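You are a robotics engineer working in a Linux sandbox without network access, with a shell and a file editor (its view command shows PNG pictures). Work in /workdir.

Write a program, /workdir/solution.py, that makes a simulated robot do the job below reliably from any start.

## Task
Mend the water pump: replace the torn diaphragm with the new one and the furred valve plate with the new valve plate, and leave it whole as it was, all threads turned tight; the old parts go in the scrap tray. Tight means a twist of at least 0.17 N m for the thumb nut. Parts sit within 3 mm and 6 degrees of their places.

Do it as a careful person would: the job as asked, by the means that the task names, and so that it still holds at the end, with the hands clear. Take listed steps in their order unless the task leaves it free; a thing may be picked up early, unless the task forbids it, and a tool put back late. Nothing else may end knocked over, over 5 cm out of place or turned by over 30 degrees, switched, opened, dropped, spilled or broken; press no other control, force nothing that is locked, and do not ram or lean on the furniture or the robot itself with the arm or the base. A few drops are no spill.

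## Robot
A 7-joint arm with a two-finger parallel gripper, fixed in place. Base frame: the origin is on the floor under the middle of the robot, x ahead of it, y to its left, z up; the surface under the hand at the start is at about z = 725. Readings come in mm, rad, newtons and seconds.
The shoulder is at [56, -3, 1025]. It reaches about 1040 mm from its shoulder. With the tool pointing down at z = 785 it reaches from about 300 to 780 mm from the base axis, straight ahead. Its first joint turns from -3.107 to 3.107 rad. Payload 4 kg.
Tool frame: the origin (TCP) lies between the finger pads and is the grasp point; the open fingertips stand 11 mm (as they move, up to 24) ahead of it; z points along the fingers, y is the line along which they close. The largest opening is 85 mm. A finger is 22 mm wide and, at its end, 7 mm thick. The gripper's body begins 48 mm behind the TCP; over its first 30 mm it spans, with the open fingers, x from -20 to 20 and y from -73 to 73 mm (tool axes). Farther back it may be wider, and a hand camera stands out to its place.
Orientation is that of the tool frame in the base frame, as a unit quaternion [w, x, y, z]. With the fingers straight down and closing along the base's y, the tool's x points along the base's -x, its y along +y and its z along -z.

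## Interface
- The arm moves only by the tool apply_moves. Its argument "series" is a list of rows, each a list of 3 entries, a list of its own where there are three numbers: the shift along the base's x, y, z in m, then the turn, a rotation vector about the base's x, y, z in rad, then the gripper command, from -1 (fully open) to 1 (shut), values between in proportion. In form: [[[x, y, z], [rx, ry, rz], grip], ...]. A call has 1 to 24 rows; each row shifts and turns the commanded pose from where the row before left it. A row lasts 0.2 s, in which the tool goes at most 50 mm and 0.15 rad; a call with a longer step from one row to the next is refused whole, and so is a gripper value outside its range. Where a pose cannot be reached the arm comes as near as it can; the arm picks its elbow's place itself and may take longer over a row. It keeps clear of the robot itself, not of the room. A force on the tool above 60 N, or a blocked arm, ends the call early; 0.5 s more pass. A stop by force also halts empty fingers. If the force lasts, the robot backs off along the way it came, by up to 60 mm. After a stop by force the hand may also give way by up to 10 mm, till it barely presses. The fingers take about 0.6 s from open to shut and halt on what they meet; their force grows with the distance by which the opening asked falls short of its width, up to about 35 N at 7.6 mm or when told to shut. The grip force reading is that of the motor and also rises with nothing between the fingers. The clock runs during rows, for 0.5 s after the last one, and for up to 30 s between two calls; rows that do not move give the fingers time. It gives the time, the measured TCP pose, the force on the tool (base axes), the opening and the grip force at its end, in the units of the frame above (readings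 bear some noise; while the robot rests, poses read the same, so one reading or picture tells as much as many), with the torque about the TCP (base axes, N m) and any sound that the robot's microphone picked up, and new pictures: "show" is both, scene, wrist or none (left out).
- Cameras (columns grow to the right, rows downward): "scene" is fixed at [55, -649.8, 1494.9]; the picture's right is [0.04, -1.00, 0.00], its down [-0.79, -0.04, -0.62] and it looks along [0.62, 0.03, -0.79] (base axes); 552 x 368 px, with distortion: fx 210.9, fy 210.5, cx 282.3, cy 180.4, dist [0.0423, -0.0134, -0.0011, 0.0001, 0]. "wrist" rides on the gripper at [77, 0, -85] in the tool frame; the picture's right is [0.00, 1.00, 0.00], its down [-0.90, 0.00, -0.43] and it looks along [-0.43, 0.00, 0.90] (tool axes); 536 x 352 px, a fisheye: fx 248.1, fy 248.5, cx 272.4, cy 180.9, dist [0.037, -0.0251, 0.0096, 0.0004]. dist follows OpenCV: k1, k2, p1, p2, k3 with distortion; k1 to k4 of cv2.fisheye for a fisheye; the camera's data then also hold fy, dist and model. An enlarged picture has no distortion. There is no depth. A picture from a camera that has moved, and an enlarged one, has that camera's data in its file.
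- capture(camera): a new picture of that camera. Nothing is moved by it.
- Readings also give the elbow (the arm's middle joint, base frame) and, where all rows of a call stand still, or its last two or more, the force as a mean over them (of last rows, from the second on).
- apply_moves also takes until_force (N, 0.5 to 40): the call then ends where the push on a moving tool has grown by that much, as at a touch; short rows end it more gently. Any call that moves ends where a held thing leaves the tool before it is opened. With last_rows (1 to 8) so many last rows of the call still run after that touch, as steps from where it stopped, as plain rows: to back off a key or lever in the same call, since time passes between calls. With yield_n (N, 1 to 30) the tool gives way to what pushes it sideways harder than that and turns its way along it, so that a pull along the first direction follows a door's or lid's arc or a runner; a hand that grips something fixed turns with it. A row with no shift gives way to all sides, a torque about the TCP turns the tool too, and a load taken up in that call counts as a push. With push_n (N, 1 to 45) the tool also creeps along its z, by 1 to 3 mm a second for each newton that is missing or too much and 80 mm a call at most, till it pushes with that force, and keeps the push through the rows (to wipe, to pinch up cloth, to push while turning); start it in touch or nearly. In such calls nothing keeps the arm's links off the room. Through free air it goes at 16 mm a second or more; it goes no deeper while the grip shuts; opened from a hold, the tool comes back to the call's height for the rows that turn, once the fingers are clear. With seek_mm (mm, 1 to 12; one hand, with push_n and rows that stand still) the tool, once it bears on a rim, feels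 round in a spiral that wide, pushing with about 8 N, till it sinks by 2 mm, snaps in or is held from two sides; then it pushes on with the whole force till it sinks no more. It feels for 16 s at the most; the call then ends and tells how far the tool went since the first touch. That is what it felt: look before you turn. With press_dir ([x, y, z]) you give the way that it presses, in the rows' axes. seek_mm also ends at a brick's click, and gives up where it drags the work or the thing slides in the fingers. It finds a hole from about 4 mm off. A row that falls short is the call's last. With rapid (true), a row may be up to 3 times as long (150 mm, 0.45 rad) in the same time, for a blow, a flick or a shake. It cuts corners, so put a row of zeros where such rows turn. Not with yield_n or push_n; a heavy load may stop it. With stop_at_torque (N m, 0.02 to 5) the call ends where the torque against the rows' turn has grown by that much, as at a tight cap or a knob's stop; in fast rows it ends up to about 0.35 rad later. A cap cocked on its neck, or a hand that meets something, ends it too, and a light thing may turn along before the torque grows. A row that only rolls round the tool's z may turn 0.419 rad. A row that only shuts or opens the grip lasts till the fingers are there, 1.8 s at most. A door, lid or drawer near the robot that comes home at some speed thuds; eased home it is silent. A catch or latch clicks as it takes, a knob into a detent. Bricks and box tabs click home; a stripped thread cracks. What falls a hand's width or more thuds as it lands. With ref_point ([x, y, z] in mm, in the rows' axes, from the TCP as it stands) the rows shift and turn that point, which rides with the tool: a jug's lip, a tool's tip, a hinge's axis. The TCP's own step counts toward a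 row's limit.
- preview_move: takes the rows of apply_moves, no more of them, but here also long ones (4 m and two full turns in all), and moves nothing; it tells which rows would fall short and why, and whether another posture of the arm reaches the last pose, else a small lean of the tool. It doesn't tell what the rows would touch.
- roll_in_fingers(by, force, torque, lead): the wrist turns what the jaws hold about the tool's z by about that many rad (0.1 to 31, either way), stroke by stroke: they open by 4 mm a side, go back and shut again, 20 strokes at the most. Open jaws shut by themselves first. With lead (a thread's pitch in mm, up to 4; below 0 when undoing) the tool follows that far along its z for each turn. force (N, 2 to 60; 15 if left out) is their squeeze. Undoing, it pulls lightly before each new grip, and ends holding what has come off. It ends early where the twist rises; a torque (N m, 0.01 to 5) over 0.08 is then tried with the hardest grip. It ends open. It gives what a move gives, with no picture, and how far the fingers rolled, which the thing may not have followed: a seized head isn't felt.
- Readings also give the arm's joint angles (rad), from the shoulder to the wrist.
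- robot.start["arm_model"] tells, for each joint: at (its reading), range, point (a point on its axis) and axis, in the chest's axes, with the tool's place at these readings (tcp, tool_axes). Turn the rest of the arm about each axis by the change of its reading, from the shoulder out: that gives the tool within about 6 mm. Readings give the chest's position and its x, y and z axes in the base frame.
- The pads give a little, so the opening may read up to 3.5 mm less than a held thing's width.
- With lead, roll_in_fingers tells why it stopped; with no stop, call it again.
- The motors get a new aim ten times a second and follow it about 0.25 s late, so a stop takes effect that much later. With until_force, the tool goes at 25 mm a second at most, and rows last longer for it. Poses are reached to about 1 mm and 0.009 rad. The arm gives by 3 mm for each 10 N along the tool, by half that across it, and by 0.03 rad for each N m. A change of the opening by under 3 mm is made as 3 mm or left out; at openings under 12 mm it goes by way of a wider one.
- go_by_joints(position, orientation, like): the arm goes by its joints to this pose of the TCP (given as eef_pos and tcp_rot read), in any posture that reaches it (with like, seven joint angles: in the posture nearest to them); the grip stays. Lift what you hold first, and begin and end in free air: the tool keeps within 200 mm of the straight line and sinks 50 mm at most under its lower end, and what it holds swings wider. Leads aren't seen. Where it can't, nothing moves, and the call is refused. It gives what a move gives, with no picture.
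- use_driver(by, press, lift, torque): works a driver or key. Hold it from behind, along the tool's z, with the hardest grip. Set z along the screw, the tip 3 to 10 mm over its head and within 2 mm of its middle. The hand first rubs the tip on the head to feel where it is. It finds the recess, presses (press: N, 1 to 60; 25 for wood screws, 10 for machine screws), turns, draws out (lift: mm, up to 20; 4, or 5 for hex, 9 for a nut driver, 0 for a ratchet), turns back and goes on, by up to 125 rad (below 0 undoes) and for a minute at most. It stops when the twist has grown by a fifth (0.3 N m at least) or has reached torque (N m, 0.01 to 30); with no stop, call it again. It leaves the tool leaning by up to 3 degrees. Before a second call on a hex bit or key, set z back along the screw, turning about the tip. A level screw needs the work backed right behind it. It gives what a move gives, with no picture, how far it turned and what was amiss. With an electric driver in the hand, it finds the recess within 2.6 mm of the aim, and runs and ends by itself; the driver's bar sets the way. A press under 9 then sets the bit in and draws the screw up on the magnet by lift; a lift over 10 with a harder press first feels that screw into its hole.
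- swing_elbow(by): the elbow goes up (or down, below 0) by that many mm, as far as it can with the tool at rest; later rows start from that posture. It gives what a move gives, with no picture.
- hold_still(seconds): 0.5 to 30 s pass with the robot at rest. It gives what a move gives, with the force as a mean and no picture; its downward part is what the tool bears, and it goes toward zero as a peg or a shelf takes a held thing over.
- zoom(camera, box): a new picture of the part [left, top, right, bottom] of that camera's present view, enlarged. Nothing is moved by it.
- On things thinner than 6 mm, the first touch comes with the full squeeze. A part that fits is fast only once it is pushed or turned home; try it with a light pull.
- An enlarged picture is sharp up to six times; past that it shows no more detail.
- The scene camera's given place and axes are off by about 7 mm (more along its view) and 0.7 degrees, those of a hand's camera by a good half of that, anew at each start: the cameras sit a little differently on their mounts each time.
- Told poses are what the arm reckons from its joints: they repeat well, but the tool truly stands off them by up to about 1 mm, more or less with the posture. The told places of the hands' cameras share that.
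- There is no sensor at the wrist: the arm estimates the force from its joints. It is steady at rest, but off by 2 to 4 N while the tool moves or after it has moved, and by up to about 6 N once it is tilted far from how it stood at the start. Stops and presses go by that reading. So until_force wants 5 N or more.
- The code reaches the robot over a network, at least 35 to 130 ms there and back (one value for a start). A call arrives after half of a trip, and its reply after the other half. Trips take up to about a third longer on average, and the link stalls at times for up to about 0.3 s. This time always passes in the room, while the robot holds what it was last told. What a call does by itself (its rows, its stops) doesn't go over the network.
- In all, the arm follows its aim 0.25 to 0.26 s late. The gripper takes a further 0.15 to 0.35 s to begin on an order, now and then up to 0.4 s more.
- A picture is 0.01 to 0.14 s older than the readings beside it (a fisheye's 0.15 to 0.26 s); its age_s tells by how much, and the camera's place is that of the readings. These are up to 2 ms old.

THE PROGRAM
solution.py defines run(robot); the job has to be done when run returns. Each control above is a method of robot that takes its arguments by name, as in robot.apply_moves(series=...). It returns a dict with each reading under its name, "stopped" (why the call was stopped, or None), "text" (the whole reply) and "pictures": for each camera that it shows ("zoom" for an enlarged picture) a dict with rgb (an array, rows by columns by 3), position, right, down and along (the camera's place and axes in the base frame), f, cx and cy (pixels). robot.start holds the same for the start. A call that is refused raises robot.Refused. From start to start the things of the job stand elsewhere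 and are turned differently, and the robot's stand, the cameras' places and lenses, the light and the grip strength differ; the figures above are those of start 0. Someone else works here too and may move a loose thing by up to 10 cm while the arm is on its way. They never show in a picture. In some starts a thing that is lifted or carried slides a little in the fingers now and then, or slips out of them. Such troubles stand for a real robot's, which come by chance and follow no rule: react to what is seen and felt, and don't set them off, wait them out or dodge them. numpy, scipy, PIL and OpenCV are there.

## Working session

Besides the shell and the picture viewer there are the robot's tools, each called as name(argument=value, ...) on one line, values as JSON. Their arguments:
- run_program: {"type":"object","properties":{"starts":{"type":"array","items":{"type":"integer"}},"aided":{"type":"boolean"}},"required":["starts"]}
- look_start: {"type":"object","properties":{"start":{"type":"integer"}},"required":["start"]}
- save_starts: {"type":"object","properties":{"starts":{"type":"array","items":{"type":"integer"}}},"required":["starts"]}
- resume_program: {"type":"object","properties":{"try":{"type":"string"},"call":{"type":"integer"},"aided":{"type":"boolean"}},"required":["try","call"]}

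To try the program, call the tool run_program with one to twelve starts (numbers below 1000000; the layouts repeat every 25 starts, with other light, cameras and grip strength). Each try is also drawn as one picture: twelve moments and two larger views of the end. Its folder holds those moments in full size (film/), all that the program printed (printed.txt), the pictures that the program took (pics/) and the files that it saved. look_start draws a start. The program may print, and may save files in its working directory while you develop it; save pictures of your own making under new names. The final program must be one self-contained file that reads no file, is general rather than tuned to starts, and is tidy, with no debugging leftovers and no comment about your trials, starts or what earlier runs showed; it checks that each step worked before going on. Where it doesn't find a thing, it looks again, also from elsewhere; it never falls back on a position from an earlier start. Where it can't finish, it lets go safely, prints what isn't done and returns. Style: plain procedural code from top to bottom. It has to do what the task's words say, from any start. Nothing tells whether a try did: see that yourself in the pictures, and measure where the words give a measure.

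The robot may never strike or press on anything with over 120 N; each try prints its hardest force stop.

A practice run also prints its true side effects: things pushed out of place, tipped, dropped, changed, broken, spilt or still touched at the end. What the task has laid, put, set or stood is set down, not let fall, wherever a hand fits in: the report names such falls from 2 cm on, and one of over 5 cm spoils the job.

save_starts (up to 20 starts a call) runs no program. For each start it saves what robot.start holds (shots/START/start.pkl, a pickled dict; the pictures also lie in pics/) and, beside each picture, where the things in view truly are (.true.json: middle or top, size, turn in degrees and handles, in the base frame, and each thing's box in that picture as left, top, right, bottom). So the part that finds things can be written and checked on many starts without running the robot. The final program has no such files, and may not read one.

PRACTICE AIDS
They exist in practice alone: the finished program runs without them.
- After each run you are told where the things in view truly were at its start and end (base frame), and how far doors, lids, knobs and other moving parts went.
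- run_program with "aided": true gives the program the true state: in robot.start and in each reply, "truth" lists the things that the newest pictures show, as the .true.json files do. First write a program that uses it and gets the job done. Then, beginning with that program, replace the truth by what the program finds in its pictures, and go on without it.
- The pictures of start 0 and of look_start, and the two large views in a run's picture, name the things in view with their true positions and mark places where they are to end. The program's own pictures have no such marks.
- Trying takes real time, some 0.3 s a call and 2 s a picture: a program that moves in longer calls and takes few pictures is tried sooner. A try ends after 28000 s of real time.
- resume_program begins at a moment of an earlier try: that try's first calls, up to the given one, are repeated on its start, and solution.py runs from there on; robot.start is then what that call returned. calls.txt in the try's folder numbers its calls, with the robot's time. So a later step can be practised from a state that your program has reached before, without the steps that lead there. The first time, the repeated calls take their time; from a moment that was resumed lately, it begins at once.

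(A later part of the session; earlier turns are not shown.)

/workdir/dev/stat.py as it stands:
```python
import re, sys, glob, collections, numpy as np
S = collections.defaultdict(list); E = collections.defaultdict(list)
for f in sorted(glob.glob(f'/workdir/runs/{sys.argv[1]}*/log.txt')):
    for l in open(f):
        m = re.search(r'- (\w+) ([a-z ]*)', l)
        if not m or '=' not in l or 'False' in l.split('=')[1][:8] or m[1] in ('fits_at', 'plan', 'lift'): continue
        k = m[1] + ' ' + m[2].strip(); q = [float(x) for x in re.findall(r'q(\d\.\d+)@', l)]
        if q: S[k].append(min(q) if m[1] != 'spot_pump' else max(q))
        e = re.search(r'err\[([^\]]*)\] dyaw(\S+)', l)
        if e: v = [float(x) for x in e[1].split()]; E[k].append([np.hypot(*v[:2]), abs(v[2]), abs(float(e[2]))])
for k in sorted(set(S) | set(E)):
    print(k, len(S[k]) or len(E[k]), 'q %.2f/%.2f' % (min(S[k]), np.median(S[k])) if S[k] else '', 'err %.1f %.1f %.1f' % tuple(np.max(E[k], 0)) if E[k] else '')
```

run_program(starts=[225,226,227,228,229,230,231,232,233,234,235,236], aided=true)

```text
start 225: the program ran to its end; ended at 1471 s after 558 calls; force stops 0; side effects: none; picture: runs/026_start225/film.png
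truly, at the start (base frame, mm): new diaphragm middle [389.0, -599.0, 730.0], turned -156.0 degrees; new valve plate middle [450.0, -671.0, 731.0], turned -175.0 degrees; pump head middle [470.0, -499.0, 832.0], turned -135.0 degrees; thumb nut middle [470.0, -456.0, 852.0], turned -135.0 degrees; thumb nut middle [513.0, -499.0, 852.0], turned -135.0 degrees; thumb nut middle [428.0, -499.0, 852.0], turned -135.0 degrees; thumb nut middle [470.0, -541.0, 852.0], turned -135.0 degrees; scrap top [258.0, -711.0, 729.0], turned -135.0 degrees; pump motor middle [470.0, -499.0, 788.0], turned -135.0 degrees; scrap tray middle [258.0, -711.0, 739.0], turned -135.0 degrees
truly, at the end (base frame, mm): pump head middle [469.0, -498.0, 832.0], turned -136.0 degrees; thumb nut middle [511.0, -498.0, 852.0], turned -5.0 degrees; thumb nut middle [427.0, -497.0, 852.0], turned -37.0 degrees; thumb nut middle [469.0, -540.0, 852.0], turned 4.0 degrees; torn diaphragm middle [271.0, -723.0, 734.0], turned -167.0 degrees; furred valve plate middle [225.0, -677.0, 735.0], turned -135.0 degrees; scrap top [258.0, -711.0, 729.0], turned -135.0 degrees; scrap tray middle [258.0, -711.0, 739.0], turned -135.0 degrees; pump motor middle [469.0, -498.0, 788.0], turned -136.0 degrees
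The pump is mended.

start 226: the program ran to its end; ended at 1450 s after 549 calls; force stops 0; side effects: none; picture: runs/026_start226/film.png
truly, at the start (base frame, mm): new diaphragm middle [252.0, -616.0, 730.0], turned -115.0 degrees; new valve plate middle [193.0, -519.0, 731.0], turned -74.0 degrees; pump head middle [364.0, -534.0, 832.0], turned -135.0 degrees; thumb nut middle [364.0, -491.0, 852.0], turned -135.0 degrees; thumb nut middle [407.0, -534.0, 852.0], turned -135.0 degrees; thumb nut middle [322.0, -534.0, 852.0], turned -135.0 degrees; thumb nut middle [364.0, -576.0, 852.0], turned -135.0 degrees; scrap top [152.0, -746.0, 729.0], turned -135.0 degrees
truly, at the end (base frame, mm): pump head middle [365.0, -533.0, 832.0], turned -136.0 degrees; thumb nut middle [365.0, -491.0, 852.0], turned -48.0 degrees; thumb nut middle [407.0, -533.0, 852.0], turned -44.0 degrees; thumb nut middle [322.0, -533.0, 852.0], turned -31.0 degrees; thumb nut middle [364.0, -575.0, 852.0], turned -90.0 degrees; torn diaphragm middle [165.0, -758.0, 734.0], turned -165.0 degrees; furred valve plate middle [117.0, -711.0, 735.0], turned -165.0 degrees; scrap top [152.0, -746.0, 729.0], turned -135.0 degrees; scrap tray middle [152.0, -746.0, 739.0], turned -135.0 degrees; pump motor middle [364.0, -533.0, 788.0], turned -136.0 degrees; leaflet middle [512.0, -759.0, 858.0], turned -124.0 degrees
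The pump is mended.

start 227: the program ran to its end; ended at 1326 s after 514 calls; force stops 0; side effects: none; picture: runs/026_start227/film.png
truly, at the start (base frame, mm): new diaphragm middle [216.0, -585.0, 730.0], turned 72.0 degrees; new valve plate middle [177.0, -472.0, 731.0], turned -108.0 degrees; pump head middle [329.0, -499.0, 832.0], turned -135.0 degrees; thumb nut middle [329.0, -456.0, 852.0], turned -135.0 degrees; thumb nut middle [371.0, -499.0, 852.0], turned -135.0 degrees; thumb nut middle [286.0, -499.0, 852.0], turned -135.0 degrees; thumb nut middle [329.0, -541.0, 852.0], turned -135.0 degrees; scrap top [117.0, -711.0, 729.0], turned -135.0 degrees; pump motor middle [329.0, -499.0, 788.0], turned -135.0 degrees; red pipe middle [639.0, -112.0, 763.0], turned -135.0 degrees; red pipe middle [677.0, -151.0, 763.0], turned -135.0 degrees
truly, at the end (base frame, mm): pump head middle [331.0, -498.0, 832.0], turned -137.0 degrees; thumb nut middle [332.0, -456.0, 852.0], turned 3.0 degrees; thumb nut middle [373.0, -499.0, 852.0], turned -47.0 degrees; thumb nut middle [288.0, -496.0, 852.0], turned 7.0 degrees; thumb nut middle [329.0, -540.0, 852.0], turned -32.0 degrees; torn diaphragm middle [151.0, -745.0, 734.0], turned -150.0 degrees; furred valve plate middle [105.0, -699.0, 735.0], turned -165.0 degrees; scrap top [117.0, -711.0, 729.0], turned -135.0 degrees; scrap tray middle [117.0, -711.0, 739.0], turned -135.0 degrees; leaflet middle [381.0, -761.0, 858.0], turned -137.0 degrees; pump motor middle [331.0, -498.0, 788.0], turned -137.0 degrees
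The pump is mended.

start 228: the program ran to its end; ended at 1455 s after 553 calls; force stops 0; side effects: none; picture: runs/026_start228/film.png
truly, at the start (base frame, mm): new diaphragm middle [188.0, -549.0, 730.0], turned 49.0 degrees; new valve plate middle [560.0, -361.0, 731.0], turned 155.0 degrees; pump head middle [435.0, -463.0, 832.0], turned -135.0 degrees; thumb nut middle [435.0, -421.0, 852.0], turned -135.0 degrees; thumb nut middle [477.0, -463.0, 852.0], turned -135.0 degrees; thumb nut middle [392.0, -463.0, 852.0], turned -135.0 degrees; thumb nut middle [435.0, -506.0, 852.0], turned -135.0 degrees; scrap top [330.0, -673.0, 729.0], turned 97.0 degrees; pump motor middle [435.0, -463.0, 788.0], turned -135.0 degrees
truly, at the end (base frame, mm): pump head middle [435.0, -464.0, 832.0], turned -136.0 degrees; thumb nut middle [436.0, -421.0, 852.0], turned -76.0 degrees; thumb nut middle [477.0, -464.0, 852.0], turned -43.0 degrees; thumb nut middle [393.0, -463.0, 852.0], turned -52.0 degrees; thumb nut middle [434.0, -506.0, 852.0], turned -62.0 degrees; torn diaphragm middle [379.0, -668.0, 734.0], turned -98.0 degrees; furred valve plate middle [314.0, -676.0, 735.0], turned -158.0 degrees; scrap top [329.0, -673.0, 729.0], turned 97.0 degrees; pump motor middle [435.0, -463.0, 788.0], turned -136.0 degrees; scrap tray middle [329.0, -673.0, 739.0], turned 97.0 degrees; leaflet middle [564.0, -757.0, 858.0], turned -135.0 degrees
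The pump is mended.

start 229: the program ran to its end; ended at 1703 s after 727 calls; force stops 0; side effects: none; picture: runs/026_start229/film.png
truly, at the start (base frame, mm): new diaphragm middle [158.0, -595.0, 730.0], turned -156.0 degrees; new valve plate middle [249.0, -692.0, 731.0], turned 113.0 degrees; pump head middle [258.0, -499.0, 832.0], turned -135.0 degrees; thumb nut middle [258.0, -456.0, 852.0], turned -135.0 degrees; thumb nut middle [301.0, -499.0, 852.0], turned -135.0 degrees; thumb nut middle [216.0, -499.0, 852.0], turned -135.0 degrees; thumb nut middle [258.0, -541.0, 852.0], turned -135.0 degrees; scrap top [46.0, -711.0, 729.0], turned -135.0 degrees; pump motor middle [258.0, -499.0, 788.0], turned -135.0 degrees
truly, at the end (base frame, mm): pump head middle [249.0, -489.0, 832.0], turned -130.0 degrees; thumb nut middle [244.0, -447.0, 852.0], turned 127.0 degrees; thumb nut middle [290.0, -485.0, 852.0], turned 7.0 degrees; thumb nut middle [206.0, -493.0, 852.0], turned -30.0 degrees; thumb nut middle [252.0, -531.0, 852.0], turned -34.0 degrees; torn diaphragm middle [58.0, -724.0, 734.0], turned -180.0 degrees; furred valve plate middle [11.0, -678.0, 735.0], turned -150.0 degrees; scrap top [46.0, -711.0, 729.0], turned -135.0 degrees; scrap tray middle [46.0, -711.0, 739.0], turned -135.0 degrees; pump motor middle [248.0, -489.0, 788.0], turned -129.0 degrees
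The pump is mended.

start 230: the program ran to its end; ended at 1417 s after 509 calls; force stops 0; side effects: none; picture: runs/026_start230/film.png
truly, at the start (base frame, mm): new diaphragm middle [274.0, -629.0, 730.0], turned 30.0 degrees; new valve plate middle [429.0, -728.0, 731.0], turned -124.0 degrees; pump head middle [400.0, -569.0, 832.0], turned -135.0 degrees; thumb nut middle [400.0, -527.0, 852.0], turned -135.0 degrees; thumb nut middle [442.0, -569.0, 852.0], turned -135.0 degrees; thumb nut middle [357.0, -569.0, 852.0], turned -135.0 degrees; thumb nut middle [400.0, -612.0, 852.0], turned -135.0 degrees; scrap top [187.0, -781.0, 729.0], turned -135.0 degrees; pump motor middle [400.0, -569.0, 788.0], turned -135.0 degrees
truly, at the end (base frame, mm): pump head middle [400.0, -569.0, 832.0], turned -135.0 degrees; thumb nut middle [442.0, -569.0, 852.0], turned -30.0 degrees; thumb nut middle [400.0, -611.0, 852.0], turned -71.0 degrees; torn diaphragm middle [198.0, -793.0, 734.0], turned -159.0 degrees; furred valve plate middle [153.0, -745.0, 735.0], turned -165.0 degrees; scrap top [187.0, -781.0, 729.0], turned -135.0 degrees; scrap tray middle [187.0, -781.0, 739.0], turned -135.0 degrees; pump motor middle [400.0, -569.0, 788.0], turned -135.0 degrees
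The pump is mended.

start 231: the program ran to its end; ended at 1376 s after 532 calls; force stops 0; side effects: none; picture: runs/026_start231/film.png
truly, at the start (base frame, mm): new diaphragm middle [154.0, -634.0, 730.0], turned 168.0 degrees; new valve plate middle [183.0, -477.0, 731.0], turned 86.0 degrees; pump head middle [293.0, -534.0, 832.0], turned -135.0 degrees; thumb nut middle [293.0, -491.0, 852.0], turned -135.0 degrees; thumb nut middle [336.0, -534.0, 852.0], turned -135.0 degrees; thumb nut middle [251.0, -534.0, 852.0], turned -135.0 degrees; thumb nut middle [293.0, -576.0, 852.0], turned -135.0 degrees; scrap top [81.0, -746.0, 729.0], turned -135.0 degrees; red pipe middle [603.0, -148.0, 763.0], turned -135.0 degrees; red pipe middle [641.0, -186.0, 763.0], turned -135.0 degrees; pressure gauge middle [685.0, -230.0, 753.0], turned -135.0 degrees; blue pipe middle [650.0, -101.0, 763.0], turned -135.0 degrees; blue pipe middle [688.0, -139.0, 763.0], turned -135.0 degrees; parts board middle [665.0, -163.0, 735.0], turned -135.0 degrees; brass inlet cap middle [580.0, -50.0, 732.0], turned -135.0 degrees; end stop middle [728.0, -179.0, 750.0], turned -135.0 degrees
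truly, at the end (base frame, mm): pump head middle [294.0, -532.0, 832.0], turned -136.0 degrees; thumb nut middle [295.0, -490.0, 852.0], turned -10.0 degrees; thumb nut middle [337.0, -533.0, 852.0], turned -21.0 degrees; thumb nut middle [252.0, -531.0, 852.0], turned -51.0 degrees; thumb nut middle [293.0, -574.0, 852.0], turned -28.0 degrees; torn diaphragm middle [93.0, -759.0, 734.0], turned 180.0 degrees; furred valve plate middle [46.0, -711.0, 735.0], turned -165.0 degrees; scrap top [81.0, -746.0, 729.0], turned -135.0 degrees; scrap tray middle [81.0, -746.0, 739.0], turned -135.0 degrees; pump motor middle [294.0, -532.0, 788.0], turned -136.0 degrees; leaflet middle [456.0, -764.0, 858.0], turned -123.0 degrees
The pump is mended.

start 232: the program ran to its end; ended at 1397 s after 526 calls; force stops 0; side effects: none; picture: runs/026_start232/film.png
truly, at the start (base frame, mm): new diaphragm middle [286.0, -329.0, 730.0], turned 104.0 degrees; new valve plate middle [249.0, -522.0, 731.0], turned -60.0 degrees; pump head middle [400.0, -428.0, 832.0], turned -135.0 degrees; thumb nut middle [400.0, -385.0, 852.0], turned -135.0 degrees; thumb nut middle [442.0, -428.0, 852.0], turned -135.0 degrees; thumb nut middle [357.0, -428.0, 852.0], turned -135.0 degrees; thumb nut middle [400.0, -470.0, 852.0], turned -135.0 degrees; scrap top [187.0, -640.0, 729.0], turned -135.0 degrees; pump motor middle [400.0, -428.0, 788.0], turned -135.0 degrees
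truly, at the end (base frame, mm): pump head middle [401.0, -427.0, 832.0], turned -136.0 degrees; thumb nut middle [401.0, -384.0, 852.0], turned -9.0 degrees; thumb nut middle [443.0, -427.0, 852.0], turned -51.0 degrees; thumb nut middle [358.0, -426.0, 852.0], turned -26.0 degrees; thumb nut middle [400.0, -469.0, 852.0], turned -43.0 degrees; torn diaphragm middle [153.0, -605.0, 734.0], turned -165.0 degrees; furred valve plate middle [200.0, -653.0, 735.0], turned -165.0 degrees; scrap top [187.0, -640.0, 729.0], turned -135.0 degrees; scrap tray middle [187.0, -640.0, 739.0], turned -135.0 degrees; pump motor middle [400.0, -427.0, 788.0], turned -136.0 degrees
The pump is mended.

start 233: the program ran to its end; ended at 1378 s after 559 calls; force stops 0; side effects: none; picture: runs/026_start233/film.png
truly, at the start (base frame, mm): new diaphragm middle [349.0, -243.0, 730.0], turned 56.0 degrees; new valve plate middle [197.0, -677.0, 731.0], turned 168.0 degrees; pump head middle [329.0, -428.0, 832.0], turned -135.0 degrees; thumb nut middle [329.0, -385.0, 852.0], turned -135.0 degrees; thumb nut middle [371.0, -428.0, 852.0], turned -135.0 degrees; thumb nut middle [286.0, -428.0, 852.0], turned -135.0 degrees; thumb nut middle [329.0, -470.0, 852.0], turned -135.0 degrees; scrap top [110.0, -509.0, 729.0], turned 48.0 degrees; pump motor middle [329.0, -428.0, 788.0], turned -135.0 degrees; red pipe middle [639.0, -42.0, 763.0], turned -135.0 degrees; red pipe middle [677.0, -80.0, 763.0], turned -135.0 degrees
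truly, at the end (base frame, mm): pump head middle [326.0, -426.0, 832.0], turned -136.0 degrees; thumb nut middle [327.0, -383.0, 852.0], turned -82.0 degrees; thumb nut middle [369.0, -427.0, 852.0], turned -145.0 degrees; thumb nut middle [284.0, -425.0, 852.0], turned -63.0 degrees; thumb nut middle [325.0, -468.0, 852.0], turned 10.0 degrees; torn diaphragm middle [147.0, -542.0, 734.0], turned -147.0 degrees; furred valve plate middle [98.0, -498.0, 735.0], turned -162.0 degrees; scrap top [110.0, -509.0, 729.0], turned 48.0 degrees; scrap tray middle [110.0, -509.0, 739.0], turned 48.0 degrees; pump motor middle [326.0, -426.0, 788.0], turned -136.0 degrees
The pump is mended.

start 234: the program ran to its end; ended at 1327 s after 523 calls; force stops 0; side effects: none; picture: runs/026_start234/film.png
truly, at the start (base frame, mm): new diaphragm middle [243.0, -601.0, 730.0], turned -38.0 degrees; new valve plate middle [102.0, -476.0, 731.0], turned 120.0 degrees; pump head middle [293.0, -463.0, 832.0], turned -135.0 degrees; thumb nut middle [293.0, -421.0, 852.0], turned -135.0 degrees; thumb nut middle [336.0, -463.0, 852.0], turned -135.0 degrees; thumb nut middle [251.0, -463.0, 852.0], turned -135.0 degrees; thumb nut middle [293.0, -506.0, 852.0], turned -135.0 degrees; scrap top [81.0, -675.0, 729.0], turned -135.0 degrees; pump motor middle [293.0, -463.0, 788.0], turned -135.0 degrees
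truly, at the end (base frame, mm): pump head middle [294.0, -462.0, 832.0], turned -136.0 degrees; thumb nut middle [294.0, -419.0, 852.0], turned -27.0 degrees; thumb nut middle [335.0, -463.0, 852.0], turned -3.0 degrees; thumb nut middle [250.0, -460.0, 852.0], turned -24.0 degrees; thumb nut middle [292.0, -504.0, 852.0], turned -54.0 degrees; torn diaphragm middle [116.0, -712.0, 734.0], turned -150.0 degrees; furred valve plate middle [70.0, -665.0, 735.0], turned -165.0 degrees; scrap top [81.0, -676.0, 729.0], turned -135.0 degrees; scrap tray middle [81.0, -676.0, 739.0], turned -135.0 degrees; pump motor middle [293.0, -462.0, 788.0], turned -136.0 degrees; leaflet middle [394.0, -771.0, 858.0], turned -140.0 degrees
The pump is mended.

start 235: the program ran to its end; ended at 1585 s after 674 calls; force stops 0; side effects: none; picture: runs/026_start235/film.png
truly, at the start (base frame, mm): new diaphragm middle [169.0, -412.0, 730.0], turned -65.0 degrees; new valve plate middle [435.0, -492.0, 731.0], turned 122.0 degrees; pump head middle [364.0, -392.0, 832.0], turned -135.0 degrees; thumb nut middle [364.0, -350.0, 852.0], turned -135.0 degrees; thumb nut middle [407.0, -392.0, 852.0], turned -135.0 degrees; thumb nut middle [322.0, -392.0, 852.0], turned -135.0 degrees; thumb nut middle [364.0, -435.0, 852.0], turned -135.0 degrees; scrap top [152.0, -605.0, 729.0], turned -135.0 degrees; pump motor middle [364.0, -392.0, 788.0], turned -135.0 degrees
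truly, at the end (base frame, mm): pump head middle [363.0, -394.0, 832.0], turned -135.0 degrees; thumb nut middle [362.0, -352.0, 852.0], turned -61.0 degrees; thumb nut middle [405.0, -393.0, 852.0], turned -132.0 degrees; thumb nut middle [320.0, -395.0, 852.0], turned -50.0 degrees; thumb nut middle [363.0, -436.0, 852.0], turned 20.0 degrees; torn diaphragm middle [117.0, -570.0, 734.0], turned -165.0 degrees; furred valve plate middle [163.0, -616.0, 735.0], turned -150.0 degrees; scrap top [152.0, -605.0, 729.0], turned -135.0 degrees; scrap tray middle [152.0, -605.0, 739.0], turned -135.0 degrees; pump motor middle [362.0, -394.0, 788.0], turned -134.0 degrees
The pump is mended.

start 236: the program ran to its end; ended at 1357 s after 521 calls; force stops 0; side effects: none; picture: runs/026_start236/film.png
truly, at the start (base frame, mm): new diaphragm middle [155.0, -452.0, 730.0], turned -78.0 degrees; new valve plate middle [334.0, -686.0, 731.0], turned 81.0 degrees; pump head middle [329.0, -499.0, 832.0], turned -135.0 degrees; thumb nut middle [329.0, -456.0, 852.0], turned -135.0 degrees; thumb nut middle [371.0, -499.0, 852.0], turned -135.0 degrees; thumb nut middle [286.0, -499.0, 852.0], turned -135.0 degrees; thumb nut middle [329.0, -541.0, 852.0], turned -135.0 degrees; scrap top [117.0, -711.0, 729.0], turned -135.0 degrees; red pipe middle [639.0, -112.0, 763.0], turned -135.0 degrees; red pipe middle [677.0, -151.0, 763.0], turned -135.0 degrees; blue pipe middle [685.0, -66.0, 763.0], turned -135.0 degrees; brass inlet cap middle [615.0, -14.0, 732.0], turned -135.0 degrees
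truly, at the end (base frame, mm): thumb nut middle [330.0, -456.0, 852.0], turned 6.0 degrees; thumb nut middle [329.0, -541.0, 852.0], turned -24.0 degrees; torn diaphragm middle [151.0, -744.0, 734.0], turned -150.0 degrees; furred valve plate middle [104.0, -700.0, 735.0], turned -165.0 degrees; scrap top [117.0, -711.0, 729.0], turned -135.0 degrees; scrap tray middle [117.0, -711.0, 739.0], turned -135.0 degrees; pump motor middle [330.0, -499.0, 788.0], turned -135.0 degrees; leaflet middle [415.0, -848.0, 858.0], turned -136.0 degrees
The pump is mended.
```

```bash
cd /workdir; sed -i "s/if not m or 'False'/if not m or '=' not in l or 'False'/" dev/stat.py; python3 dev/stat.py 026; for s in runs/026_start*; do echo == $s; grep -E '!|RAISED|= False' $s/log.txt | cut -c1-190; done
```

```text
calibrate  12 q 0.71/0.75 err 1.6 0.7 0.4
check_hold furred valve plate 12 q 0.67/0.79 err 1.8 1.5 0.6
check_hold new diaphragm 12 q 0.78/0.89 err 1.8 2.6 0.7
check_hold new valve plate 12 q 0.86/0.90 err 1.4 0.8 0.4
check_hold pump head 24 q 0.60/0.66 err 1.9 1.8 0.6
check_hold thumb nut 106 q 0.63/0.78 err 2.0 2.1 0.0
check_hold torn diaphragm 12 q 0.52/0.82 err 1.3 1.6 6.6
is_down thumb nut 48 q 0.59/0.66 err 2.0 1.1 0.0
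lower furred valve plate 12  err 1.2 0.9 0.6
lower new diaphragm 12  err 2.0 2.8 0.9
lower new valve plate 12  err 1.5 0.6 0.6
lower pump head 24  err 1.7 3.4 0.7
lower thumb nut 105  err 2.1 1.9 0.0
lower torn diaphragm 12  err 1.7 1.6 7.0
refresh furred valve plate 38 q 0.68/0.80 err 2.3 1.5 0.9
refresh new diaphragm 24 q 0.83/0.87 err 1.9 0.9 0.6
refresh new valve plate 24 q 0.77/0.89 err 1.8 1.2 0.6
refresh pump 242 q 0.59/0.72 err 1.8 0.9 0.9
refresh pump head 51 q 0.63/0.71 err 1.9 1.6 0.4
refresh scrap tray 48 q 0.39/0.64 err 3.7 11.2 1.2
refresh thumb nut 131 q 0.59/0.74 err 3.8 4.5 0.0
refresh torn diaphragm 36 q 0.75/0.89 err 2.0 1.3 0.9
shows_from_nearer furred valve plate 1 q 0.85/0.85 err 0.5 0.7 0.8
shows_from_nearer pump head 1 q 0.76/0.76 err 0.9 0.8 0.3
shows_from_nearer thumb nut 10 q 0.63/0.69 err 3.5 4.4 0.0
sits furred valve plate 12  err 2.3 0.8 0.6
sits new diaphragm 12  err 1.5 0.7 0.5
sits new valve plate 12  err 1.8 1.2 0.6
sits pump head 24  err 1.9 1.6 0.4
sits thumb nut 48  err 2.1 0.8 0.0
sits torn diaphragm 12  err 2.0 0.7 0.4
spot_pump scene 12 q 0.60/0.72 
spot_pump wrist 12 q 0.74/0.78 
take_hold furred valve plate 13 q 0.65/0.74 err 1.2 0.9 0.9
take_hold new diaphragm 12 q 0.63/0.90 err 1.9 0.9 0.6
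take_hold new valve plate 12 q 0.90/0.93 err 1.5 1.0 0.5
take_hold pump head 25 q 0.57/0.63 err 2.1 1.5 0.4
take_hold thumb nut 113 q 0.42/0.73 err 3.8 9.5 0.0
take_hold torn diaphragm 12 q 0.71/0.81 err 2.5 1.0 0.9
== runs/026_start225
   937 #376   !STOP stopped in row 4: the held thing left the tool; the commanded pose is now the measured one [-1.1, 0.6, 0.1]
   937 #376  < bring RAISED Slipped('a part slipped out of the fingers') hand[ 293.4 -464.1  883.4] lean0 j7=0.36/0.04 w=0.0
== runs/026_start226
   944 #377   - refresh thumb nut = False at[ 333.3 -357.4  737.5] tilt0 err[ 56.3 -30.4   1.5] dyaw0.0 truetilt74  q0.07@377 
   953 #383  < pick thumb nut  = False at[ 277.  -327.2  735.7] tilt75 err[ 0.  -0.2 -0.3] dyaw0.0 truetilt75   12s
== runs/026_start227
== runs/026_start228
   913 #387   - bears_twist = False 0.314 [(852.0, -75.0)]  22s
  1226 #478   - bears_twist = False 0.332 [(852.0, -42.0)]  28s
  1394 #528   - bears_twist = False 0.314 [(852.0, -54.0)]  29s
  1416 #533   - bears_twist = False 0.314 [(852.0, -55.0)]  33s
== runs/026_start229
   184 #76     !STOP stopped in row 16: the held thing left the tool; the commanded pose is now the measured one [-1.0, -1.5, 1.6]
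   184 #76     !SOUND heard thud
   184 #76    < bring RAISED Slipped('a part slipped out of the fingers') hand[ 387.  -375.7  902.1] lean0 j7=-0.60/-0.13 w=0.0
   274 #114    !SHORT row 21 (row 21: joint 7 at its end (1 is at the shoulder); short by 0.0 mm and 0.07 rad) [-1.855, 2.018, -2.257, 1.799, 1.588, 1.733, 3.067]
   274 #114    !UNWIND hand[ 333.9 -395.1  810.2] lean37 j7=3.07/-1.32 w=38.4
   298 #119   < pick thumb nut  = False at[ 383.4 -379.8  735.7] tilt75 err[-0.6  0.2 -0.3] dyaw0.0 truetilt75   26s
   704 #258    !STOP stopped in row 3: the held thing left the tool; the commanded pose is now the measured one [-1.2, -0.2, 0.8]
   704 #258   < bring RAISED Slipped('a part slipped out of the fingers') hand[ 215.  -495.4  937.2] lean0 j7=1.48/2.16 w=0.0
   726 #268   < pick thumb nut  = False at[ 206.5 -495.5  862.5] tilt0 err[ 1.5 -1.5  4.5] dyaw0.0 truetilt0   
   756 #293  < pick pump head  = False at[ 247.  -489.8  830.7] tilt0 err[-0.   0.2 -1.3] dyaw-0.1 truetilt0   
   799 #322    !STOP stopped in row 4: the held thing left the tool; the commanded pose is now the measured one [-0.7, -0.3, 0.1]
   799 #322    !SOUND heard thud
   799 #322   < bring RAISED Slipped('a part slipped out of the fingers') hand[ 158.1 -575.6  887.8] lean0 j7=-0.16/0.22 w=15.6
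  1401 #587   !STOP stopped in row 4: the held thing left the tool; the commanded pose is now the measured one [-0.7, -0.8, 0.2]
  1401 #587  < bring RAISED Slipped('a part slipped out of the fingers') hand[ 454.4 -451.   870. ] lean0 j7=0.32/-0.13 w=0.0
  1418 #595   !SHORT row 11 (row 11: joint 7 at its end (1 is at the shoulder); short by 2.0 mm and 0.122 rad) [-0.171, 1.613, 2.218, 0.826, -1.407, 1.96, -3.058]
  1418 #595   !UNWIND hand[ 510.9 -413.4  874.4] lean35 j7=-3.06/2.47 w=38.4
  1453 #607    !STOP stopped in row 6: the held thing left the tool; the commanded pose is now the measured one [-1.6, -1.6, 0.8]
  1453 #607    !SOUND heard thud
  1453 #607   < bring RAISED Slipped('a part slipped out of the fingers') hand[ 490.6 -428.4  917.7] lean35 j7=-1.91/-2.16 w=0.0
  1453 #607  < set_aside RAISED Slipped('a part slipped out of the fingers') hand[ 490.6 -428.4  917.7] lean35 j7=-1.91/-2.16 w=0.0
  1480 #625    !STOP stopped in row 4: the held thing left the tool; the commanded pose is now the measured one [0.1, 0.1, 0.7]
  1480 #625   < bring RAISED Slipped('a part slipped out of the fingers') hand[ 480.4 -558.6  859.9] lean21 j7=1.84/1.99 w=0.0
  1480 #625  < set_aside RAISED Slipped('a part slipped out of the fingers') hand[ 480.4 -558.6  859.9] lean21 j7=1.84/1.99 w=0.0
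== runs/026_start230
== runs/026_start231
  1048 #420   - bears_twist = False 0.314 [(852.0, -27.0)]  24s
== runs/026_start232
  1102 #443   - lower thumb nut   = False at[ 442.2 -427.5  878.4] tilt0 err[-0.8  0.5 -0.6] dyaw0.0 truetilt0 hand[ 443.1 -428.2  902.3] lean0 j7=0.28/0.04 w=24.0 F[-0.8,0.3,-1.7]z886.3 F[-
== runs/026_start233
  1046 #437   - refresh thumb nut = False at[ 295.6 -607.   737.6] tilt0 err[-92.4 -50.    1.6] dyaw0.0 truetilt75  q0.07@437 
  1055 #443  < pick thumb nut  = False at[ 388.1 -557.7  735.9] tilt75 err[ 0.1 -0.7 -0.1] dyaw0.0 truetilt75   10s
== runs/026_start234
== runs/026_start235
   588 #222   !STOP stopped in row 5: the held thing left the tool; the commanded pose is now the measured one [0.0, -0.1, 0.8]
   588 #222   !SOUND heard thud
   588 #222  < bring RAISED Slipped('a part slipped out of the fingers') hand[ 430.  -245.2  923.7] lean1 j7=-0.60/0.10 w=0.0
   652 #251    !UNWIND hand[ 317.8 -335.9  919.3] lean23 j7=-1.15/0.02 w=84.8
  1106 #476   !STOP stopped in row 6: the held thing left the tool; the commanded pose is now the measured one [0.5, 1.0, 1.5]
  1106 #476   !SOUND heard thud
  1106 #476  < bring RAISED Slipped('a part slipped out of the fingers') hand[ 326.1 -576.1  927.1] lean0 j7=0.13/-0.30 w=0.0
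  1179 #517   !UNWIND hand[ 501.4 -246.9  787.2] lean15 j7=1.81/0.54 w=32.4
  1191 #521  < pick thumb nut  = False at[ 502.3 -263.8  735.9] tilt75 err[ 2.3  0.2 -0.1] dyaw0.0 truetilt76   8s
  1226 #547   !STOP stopped in row 4: the held thing left the tool; the commanded pose is now the measured one [1.1, 0.3, 1.0]
  1226 #547  < bring RAISED Slipped('a part slipped out of the fingers') hand[ 487.6 -269.4  876.3] lean0 j7=-0.14/-0.16 w=0.0
  1372 #599   - bears_twist = False 0.593 [(852.0, -131.0)]  14s
  1543 #657   - bears_twist = False 0.593 [(852.0, -50.0)]  27s
  1572 #668 !UNWIND hand[ 146.  -518.9  867.7] lean23 j7=1.11/0.00 w=84.8
== runs/026_start236
  1185 #461   - bears_twist = False 0.332 [(852.0, -55.0)]  30s
```

View /workdir/runs/026_start229/film.png

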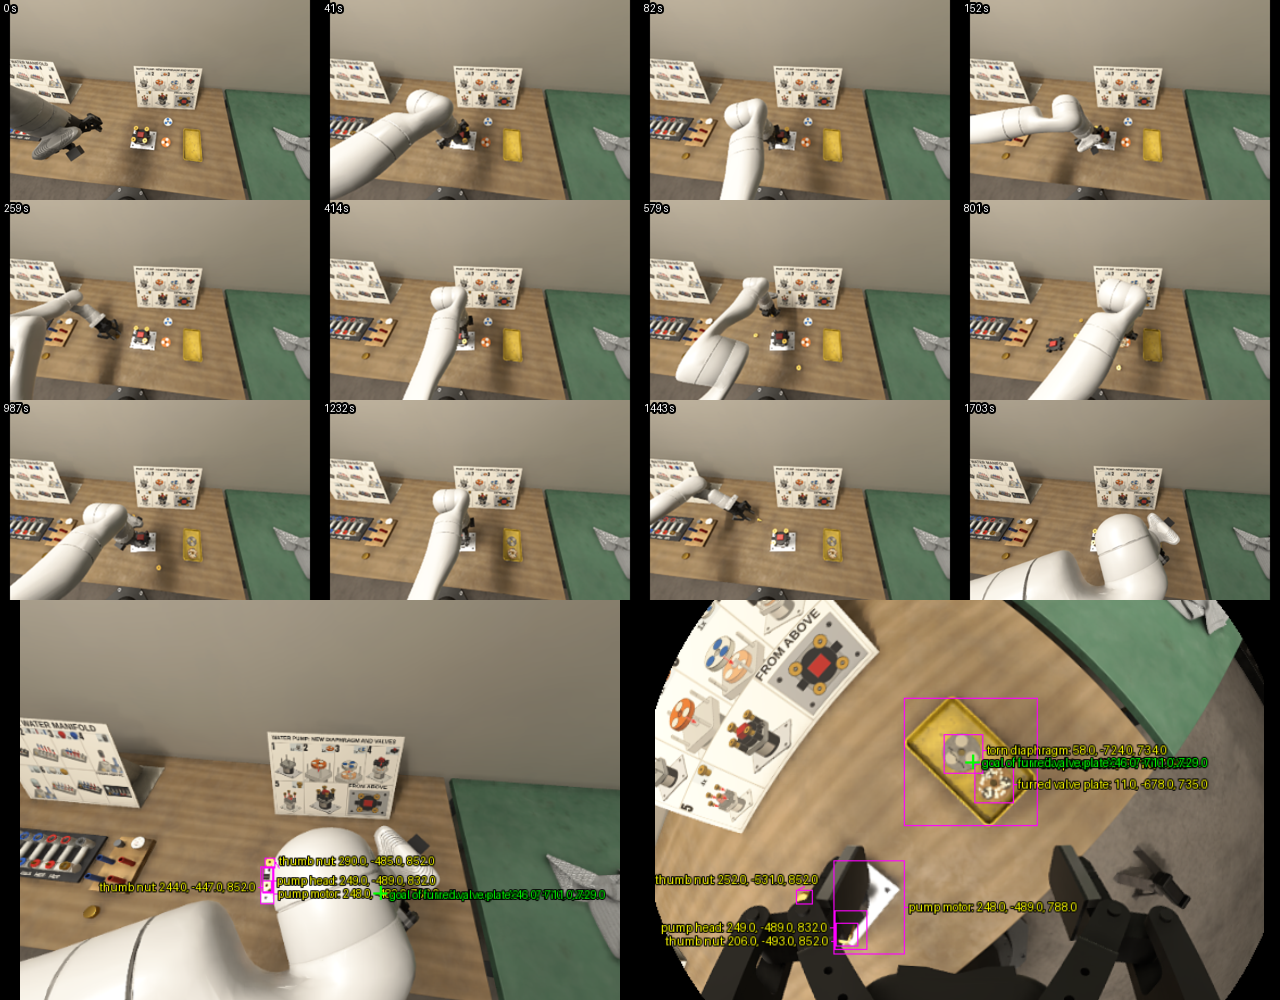

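```bash
cd /workdir && grep -E 'refresh pump  ' runs/026_start229/log.txt | cut -c1-110; awk '$1>=170 && $1<=345' runs/026_start229/log.txt | cut -c1-230
```

```text
    67 #44    - refresh pump  = True at[ 258.1 -498.9  788. ] tilt0 err[0.1 0.1 0. ] dyaw-0.5 truetilt0  q0.70
   334 #143   - refresh pump  = True at[ 256.3 -489.3  788.1] tilt0 err[ 0.3 -0.3  0.1] dyaw-0.3 truetilt0  q0
   336 #146   - refresh pump  = True at[ 256.5 -489.5  788.1] tilt0 err[ 0.5 -0.5  0.1] dyaw-0.2 truetilt0  q0
   462 #186   - refresh pump  = True at[ 255.9 -489.   788.1] tilt0 err[-0.1 -0.   0.1] dyaw-0.2 truetilt0  q0
   592 #228   - refresh pump  = True at[ 256.2 -489.8  788. ] tilt0 err[ 0.2 -0.8 -0. ] dyaw-0.3 truetilt0  q0
   784 #313  - refresh pump  = True at[ 246.9 -489.4  787.9] tilt0 err[-0.1  0.6 -0.1] dyaw-0.2 truetilt0  q0.
   847 #351  - refresh pump  = True at[ 246.7 -489.6  787.7] tilt0 err[-0.3  0.4 -0.3] dyaw-0.3 truetilt0  q0.
   901 #392   - refresh pump  = True at[ 246.9 -489.5  788.2] tilt0 err[-0.1  0.5  0.2] dyaw-0.4 truetilt0  q0
   912 #401   - refresh pump  = True at[ 247.1 -489.6  788. ] tilt0 err[0.1 0.4 0. ] dyaw-0.3 truetilt0  q0.77
   931 #414   - refresh pump  = True at[ 247.1 -489.2  787.9] tilt0 err[ 0.1  0.8 -0.1] dyaw-0.4 truetilt0  q0
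   939 #421   - refresh pump  = True at[ 247.  -489.3  787.9] tilt0 err[-0.   0.7 -0.1] dyaw-0.3 truetilt0  q0
   956 #433   - refresh pump  = True at[ 247.1 -489.4  788.2] tilt0 err[0.1 0.6 0.2] dyaw-0.3 truetilt0  q0.65
   972 #444   - refresh pump  = True at[ 247.2 -489.7  788.3] tilt0 err[0.2 0.3 0.3] dyaw-0.3 truetilt0  q0.71
   985 #454   - refresh pump  = True at[ 247.1 -489.6  788.2] tilt0 err[0.1 0.4 0.2] dyaw-0.4 truetilt0  q0.76
  1107 #489   - refresh pump  = True at[ 247.3 -489.9  788.3] tilt0 err[ 0.3 -0.9  0.3] dyaw-0.8 truetilt0  q0
  1125 #503   - refresh pump  = True at[ 247.8 -488.9  787.9] tilt0 err[ 0.8  0.1 -0.1] dyaw-0.9 truetilt0  q0
  1250 #536   - refresh pump  = True at[ 248.2 -489.4  787.7] tilt0 err[ 0.2  0.6 -0.3] dyaw-0.2 truetilt0  q0
  1265 #547   - refresh pump  = True at[ 248.1 -489.4  787.9] tilt0 err[ 0.1  0.6 -0.1] dyaw-0.2 truetilt0  q0
  1387 #577   - refresh pump  = True at[ 248.9 -489.9  787.9] tilt0 err[ 0.9  0.1 -0.1] dyaw-0.5 truetilt0  q0
  1571 #686   - refresh pump  = True at[ 248.7 -489.9  787.9] tilt0 err[ 0.7  0.1 -0.1] dyaw-0.6 truetilt0  q0
  1693 #720   - refresh pump  = True at[ 248.6 -489.5  788. ] tilt0 err[ 0.6 -0.5 -0. ] dyaw-0.9 truetilt0  q0
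   178 #72   < unscrew thumb nut 0 =  at[ 258.5 -456.5  867.5] tilt0 err[-1.5 -0.5  0.5] dyaw0.0 truetilt1 STROKES 5.4(853,175) 4.2(854,56) 4.2(855,-60) 4.2(855,-175) 4.2(856,69) 4.3(857,-47) 4.3(857,-166) 4.3(858,73) 2.1(858,-169
   179 #74   - take_hold thumb nut = True at[ 258.5 -456.5  867.5] tilt0 err[-1.5 -0.5  0.5] dyaw0.0 truetilt1 hand[ 258.7 -457.   891.1] lean0 j7=1.27/2.01 w=24.0 q0.75@74 q0.79@74 
   179 #74   > move thumb nut 
   179 #74    - plan thumb nut slope0 lean 0>0 roll 2.0>-0.1 goal[ 388.2 -375.9  724.9] 0s
   179 #74    > bring thumb nut 
   184 #76     !STOP stopped in row 16: the held thing left the tool; the commanded pose is now the measured one [-1.0, -1.5, 1.6]
   184 #76     !SOUND heard thud
   184 #76    < bring RAISED Slipped('a part slipped out of the fingers') hand[ 387.  -375.7  902.1] lean0 j7=-0.60/-0.13 w=0.0
   184 #76    > find_again thumb nut
   184 #76     > find thumb nut [ 387.5 -376.5  878.6] True
   187 #80      - fits_at thumb nut [533.2  -0.9 737.4] True = []  q0.30@80 .47 .54 .25 .28 .39 .29 .31 .40 .32 .47 .50 .33 .30 .39 6s
   187 #81      - fits_at thumb nut [ 135.7 -578.4  737.4] True = []  q0.31@81 .64 .37 .47 .33 .34 .31 .46 .34 .32 .41 .41 .33 .40 .40 10s
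   187 #82      - fits_at thumb nut [ 275.7 -585.9  737.4] True = []  q0.00@82 .70 .32 .00 .37 .27 .46 .35 .38 .42 .49 .36 .42 .48 .35 10s
   187 #83      - fits_at thumb nut [ 198.2 -653.4  737.4] True = []  q0.40@83 .65 .33 .38 .28 .28 .35 .37 .32 .31 .43 .51 .31 .36 .40 11s
   217 #87      - fits_at thumb nut [ 343.2 -338.4  737.4] True = [fit0.79 fit0.55]  q0.49@87 .79 .55 
   224 #89       - refresh thumb nut = True at[ 343.1 -329.3  737.3] tilt180 err[ 0.1 -0.3  0.3] dyaw0.0 truetilt180  q0.84@89 
   224 #89      - shows_from_nearer thumb nut = True at[ 343.1 -329.3  737.3] tilt180 err[ 0.1 -0.3  0.3] dyaw0.0 truetilt180  q0.84@89 
   224 #89     < find thumb nut [ 387.5 -376.5  878.6] True =  at[ 343.1 -329.3  737.3] tilt180 err[ 0.1 -0.3  0.3] dyaw0.0 truetilt180   50s
   224 #89    < find_again thumb nut =  at[ 343.1 -329.3  737.3] tilt180 err[ 0.1 -0.3  0.3] dyaw0.0 truetilt180   50s
   224 #89    - plan thumb nut slope0 NONE 0s
   224 #89    - plan thumb nut slope109 lean 40>31 roll 0.0>2.3 goal[ 390.7 -378.4  744.5] 1s
   224 #89    > pick thumb nut 
   234 #91     - refresh thumb nut = True at[ 343.9 -330.   737.3] tilt180 err[ 0.9 -1.   0.3] dyaw0.0 truetilt180  q0.74@91 
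   245 #100    - take_hold thumb nut = True at[ 343.9 -330.   737.3] tilt180 err[ 0.9  0.  -0.7] dyaw0.0 truetilt180 hand[ 351.1 -333.7  750.7] lean40 j7=-0.22/0.20 w=24.4 q0.69@100 q0.69@100 
   246 #101    - lift thumb nut = True at[ 343.1 -329.7  745. ] tilt180 err[0.1 0.3 0. ] dyaw0.0 truetilt180 hand[ 350.8 -333.7  757.9] lean40 j7=-0.22/0.20 w=24.4  
   246 #101   < pick thumb nut  = True at[ 343.1 -329.7  745. ] tilt180 err[0.1 0.3 0. ] dyaw0.0 truetilt180   13s
   246 #101   > set_aside thumb nut
   246 #101    - plan thumb nut slope0 NONE 0s
   246 #101    - plan thumb nut slope92 lean 40>48 roll 0.2>-2.6 goal[ 390.7 -378.4  737.9] 0s
   246 #101    > bring thumb nut 
   253 #104     - check_hold thumb nut = True at[ 378.1 -382.7  753.3] tilt90 err[ 0.1  0.3 -1.7] dyaw0.0 truetilt92  q0.64@104 
   253 #104     - plan thumb nut slope92 lean 48>46 roll -2.6>-2.6 goal[ 390.7 -378.4  737.9] 0s
   258 #108     - lower thumb nut   = True at[ 379.5 -381.8  738.1] tilt92 err[-0.5  0.2 -0.9] dyaw0.0 truetilt95 hand[ 391.5 -378.5  749.6] lean45 j7=-2.65/-2.56 w=24.4 F[-1.8,-1.1,0.6]z749.6 
   258 #108    < bring thumb nut  = True at[ 379.5 -381.8  738.1] tilt92 err[-0.5  0.2 -0.9] dyaw0.0 truetilt95   12s
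   258 #108    > release thumb nut 
   261 #111    < release thumb nut  =  at[ 386.3 -379.4  736.7] tilt87 err[2.3 0.6 0.7] dyaw0.0 truetilt75   
   261 #111   < set_aside thumb nut =  at[ 386.3 -379.4  736.7] tilt87 err[2.3 0.6 0.7] dyaw0.0 truetilt75   15s
   261 #111   - plan thumb nut slope0 lean 37>50 roll 2.5>0.5 goal[ 388.2 -375.9  724.9] 0s
   261 #111   > pick thumb nut 
   274 #114    !SHORT row 21 (row 21: joint 7 at its end (1 is at the shoulder); short by 0.0 mm and 0.07 rad) [-1.855, 2.018, -2.257, 1.799, 1.588, 1.733, 3.067]
   274 #114    !UNWIND hand[ 333.9 -395.1  810.2] lean37 j7=3.07/-1.32 w=38.4
   298 #119    - refresh thumb nut = True at[ 383.4 -379.8  735.7] tilt75 err[-0.6  0.2 -0.3] dyaw0.0 truetilt75  q0.65@119 
   298 #119    - plan thumb nut slope0 lean 30>45 roll 2.6>0.5 goal[ 388.2 -375.9  724.9] 0s
   298 #119   < pick thumb nut  = False at[ 383.4 -379.8  735.7] tilt75 err[-0.6  0.2 -0.3] dyaw0.0 truetilt75   26s
   298 #119   > pick thumb nut 
   303 #122    - refresh thumb nut = True at[ 383.9 -380.   735.5] tilt75 err[-0.1 -0.  -0.5] dyaw0.0 truetilt75  q0.67@122 
   303 #122    - plan thumb nut slope0 lean 35>40 roll 2.4>-0.4 goal[ 388.2 -375.9  724.9] 0s
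   310 #128    - take_hold thumb nut = True at[ 383.9 -380.   735.5] tilt75 err[-1.1 -0.  -0.5] dyaw0.0 truetilt75 hand[ 358.8 -387.   751.9] lean35 j7=2.20/2.43 w=24.0 q0.74@128 q0.72@128 
   312 #129    - lift thumb nut = True at[ 384.1 -379.8  743.9] tilt73 err[-0.9  0.2 -0.1] dyaw0.0 truetilt75 hand[ 359.  -386.8  760.3] lean35 j7=2.18/2.41 w=24.0  
   312 #129   < pick thumb nut  = True at[ 384.1 -379.8  743.9] tilt73 err[-0.9  0.2 -0.1] dyaw0.0 truetilt75   10s
   312 #129   > bring thumb nut 
   312 #129    - plan thumb nut slope0 lean 35>39 roll 2.4>0.4 goal[ 388.2 -375.9  724.9] 0s
   317 #132    - check_hold thumb nut = True at[ 386.9 -374.7  754.7] tilt2 err[-1.1  0.3 -0.3] dyaw0.0 truetilt1  q0.67@132 
   317 #132    - plan thumb nut slope0 lean 39>41 roll 0.4>-0.4 goal[ 388.2 -375.9  724.9] 0s
   324 #137    - lower thumb nut   = True at[ 387.4 -375.9  737.5] tilt0 err[-0.6  1.1 -0.5] dyaw0.0 truetilt1 hand[ 387.5 -386.2  767.2] lean41 j7=-0.26/-0.45 w=24.0 F[-0.9,1.6,1.0]z767.2 9s
   324 #137   < bring thumb nut  = True at[ 387.4 -375.9  737.5] tilt0 err[-0.6  1.1 -0.5] dyaw0.0 truetilt1   16s
   324 #137   > release thumb nut 
   327 #140    - refresh thumb nut  = True at[ 387.8 -376.8  737.2] tilt0 err[-0.2  0.2  0.2] dyaw0.0 truetilt0  q0.61@140 
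   327 #140   < release thumb nut  =  at[ 387.8 -376.8  737.2] tilt0 err[-0.2  0.2  0.2] dyaw0.0 truetilt0   
   327 #140   - sits thumb nut  = True at[ 387.8 -376.8  737.2] tilt0 err[-0.2  0.2  0.2] dyaw0.0 truetilt0   
   327 #140  < move thumb nut  =  at[ 387.8 -376.8  737.2] tilt0 err[-0.2  0.2  0.2] dyaw0.0 truetilt0   145s
   327 #140 < take_off thumb nut 0 =  at[ 387.8 -376.8  737.2] tilt0 err[-0.2  0.2  0.2] dyaw0.0 truetilt0   380s
   327 #140 > take_off thumb nut 1
   327 #140  > unscrew thumb nut 1
   334 #143   - refresh pump  = True at[ 256.3 -489.3  788.1] tilt0 err[ 0.3 -0.3  0.1] dyaw-0.3 truetilt0  q0.74@143 
   336 #146   - refresh pump  = True at[ 256.5 -489.5  788.1] tilt0 err[ 0.5 -0.5  0.1] dyaw-0.2 truetilt0  q0.80@146 
```

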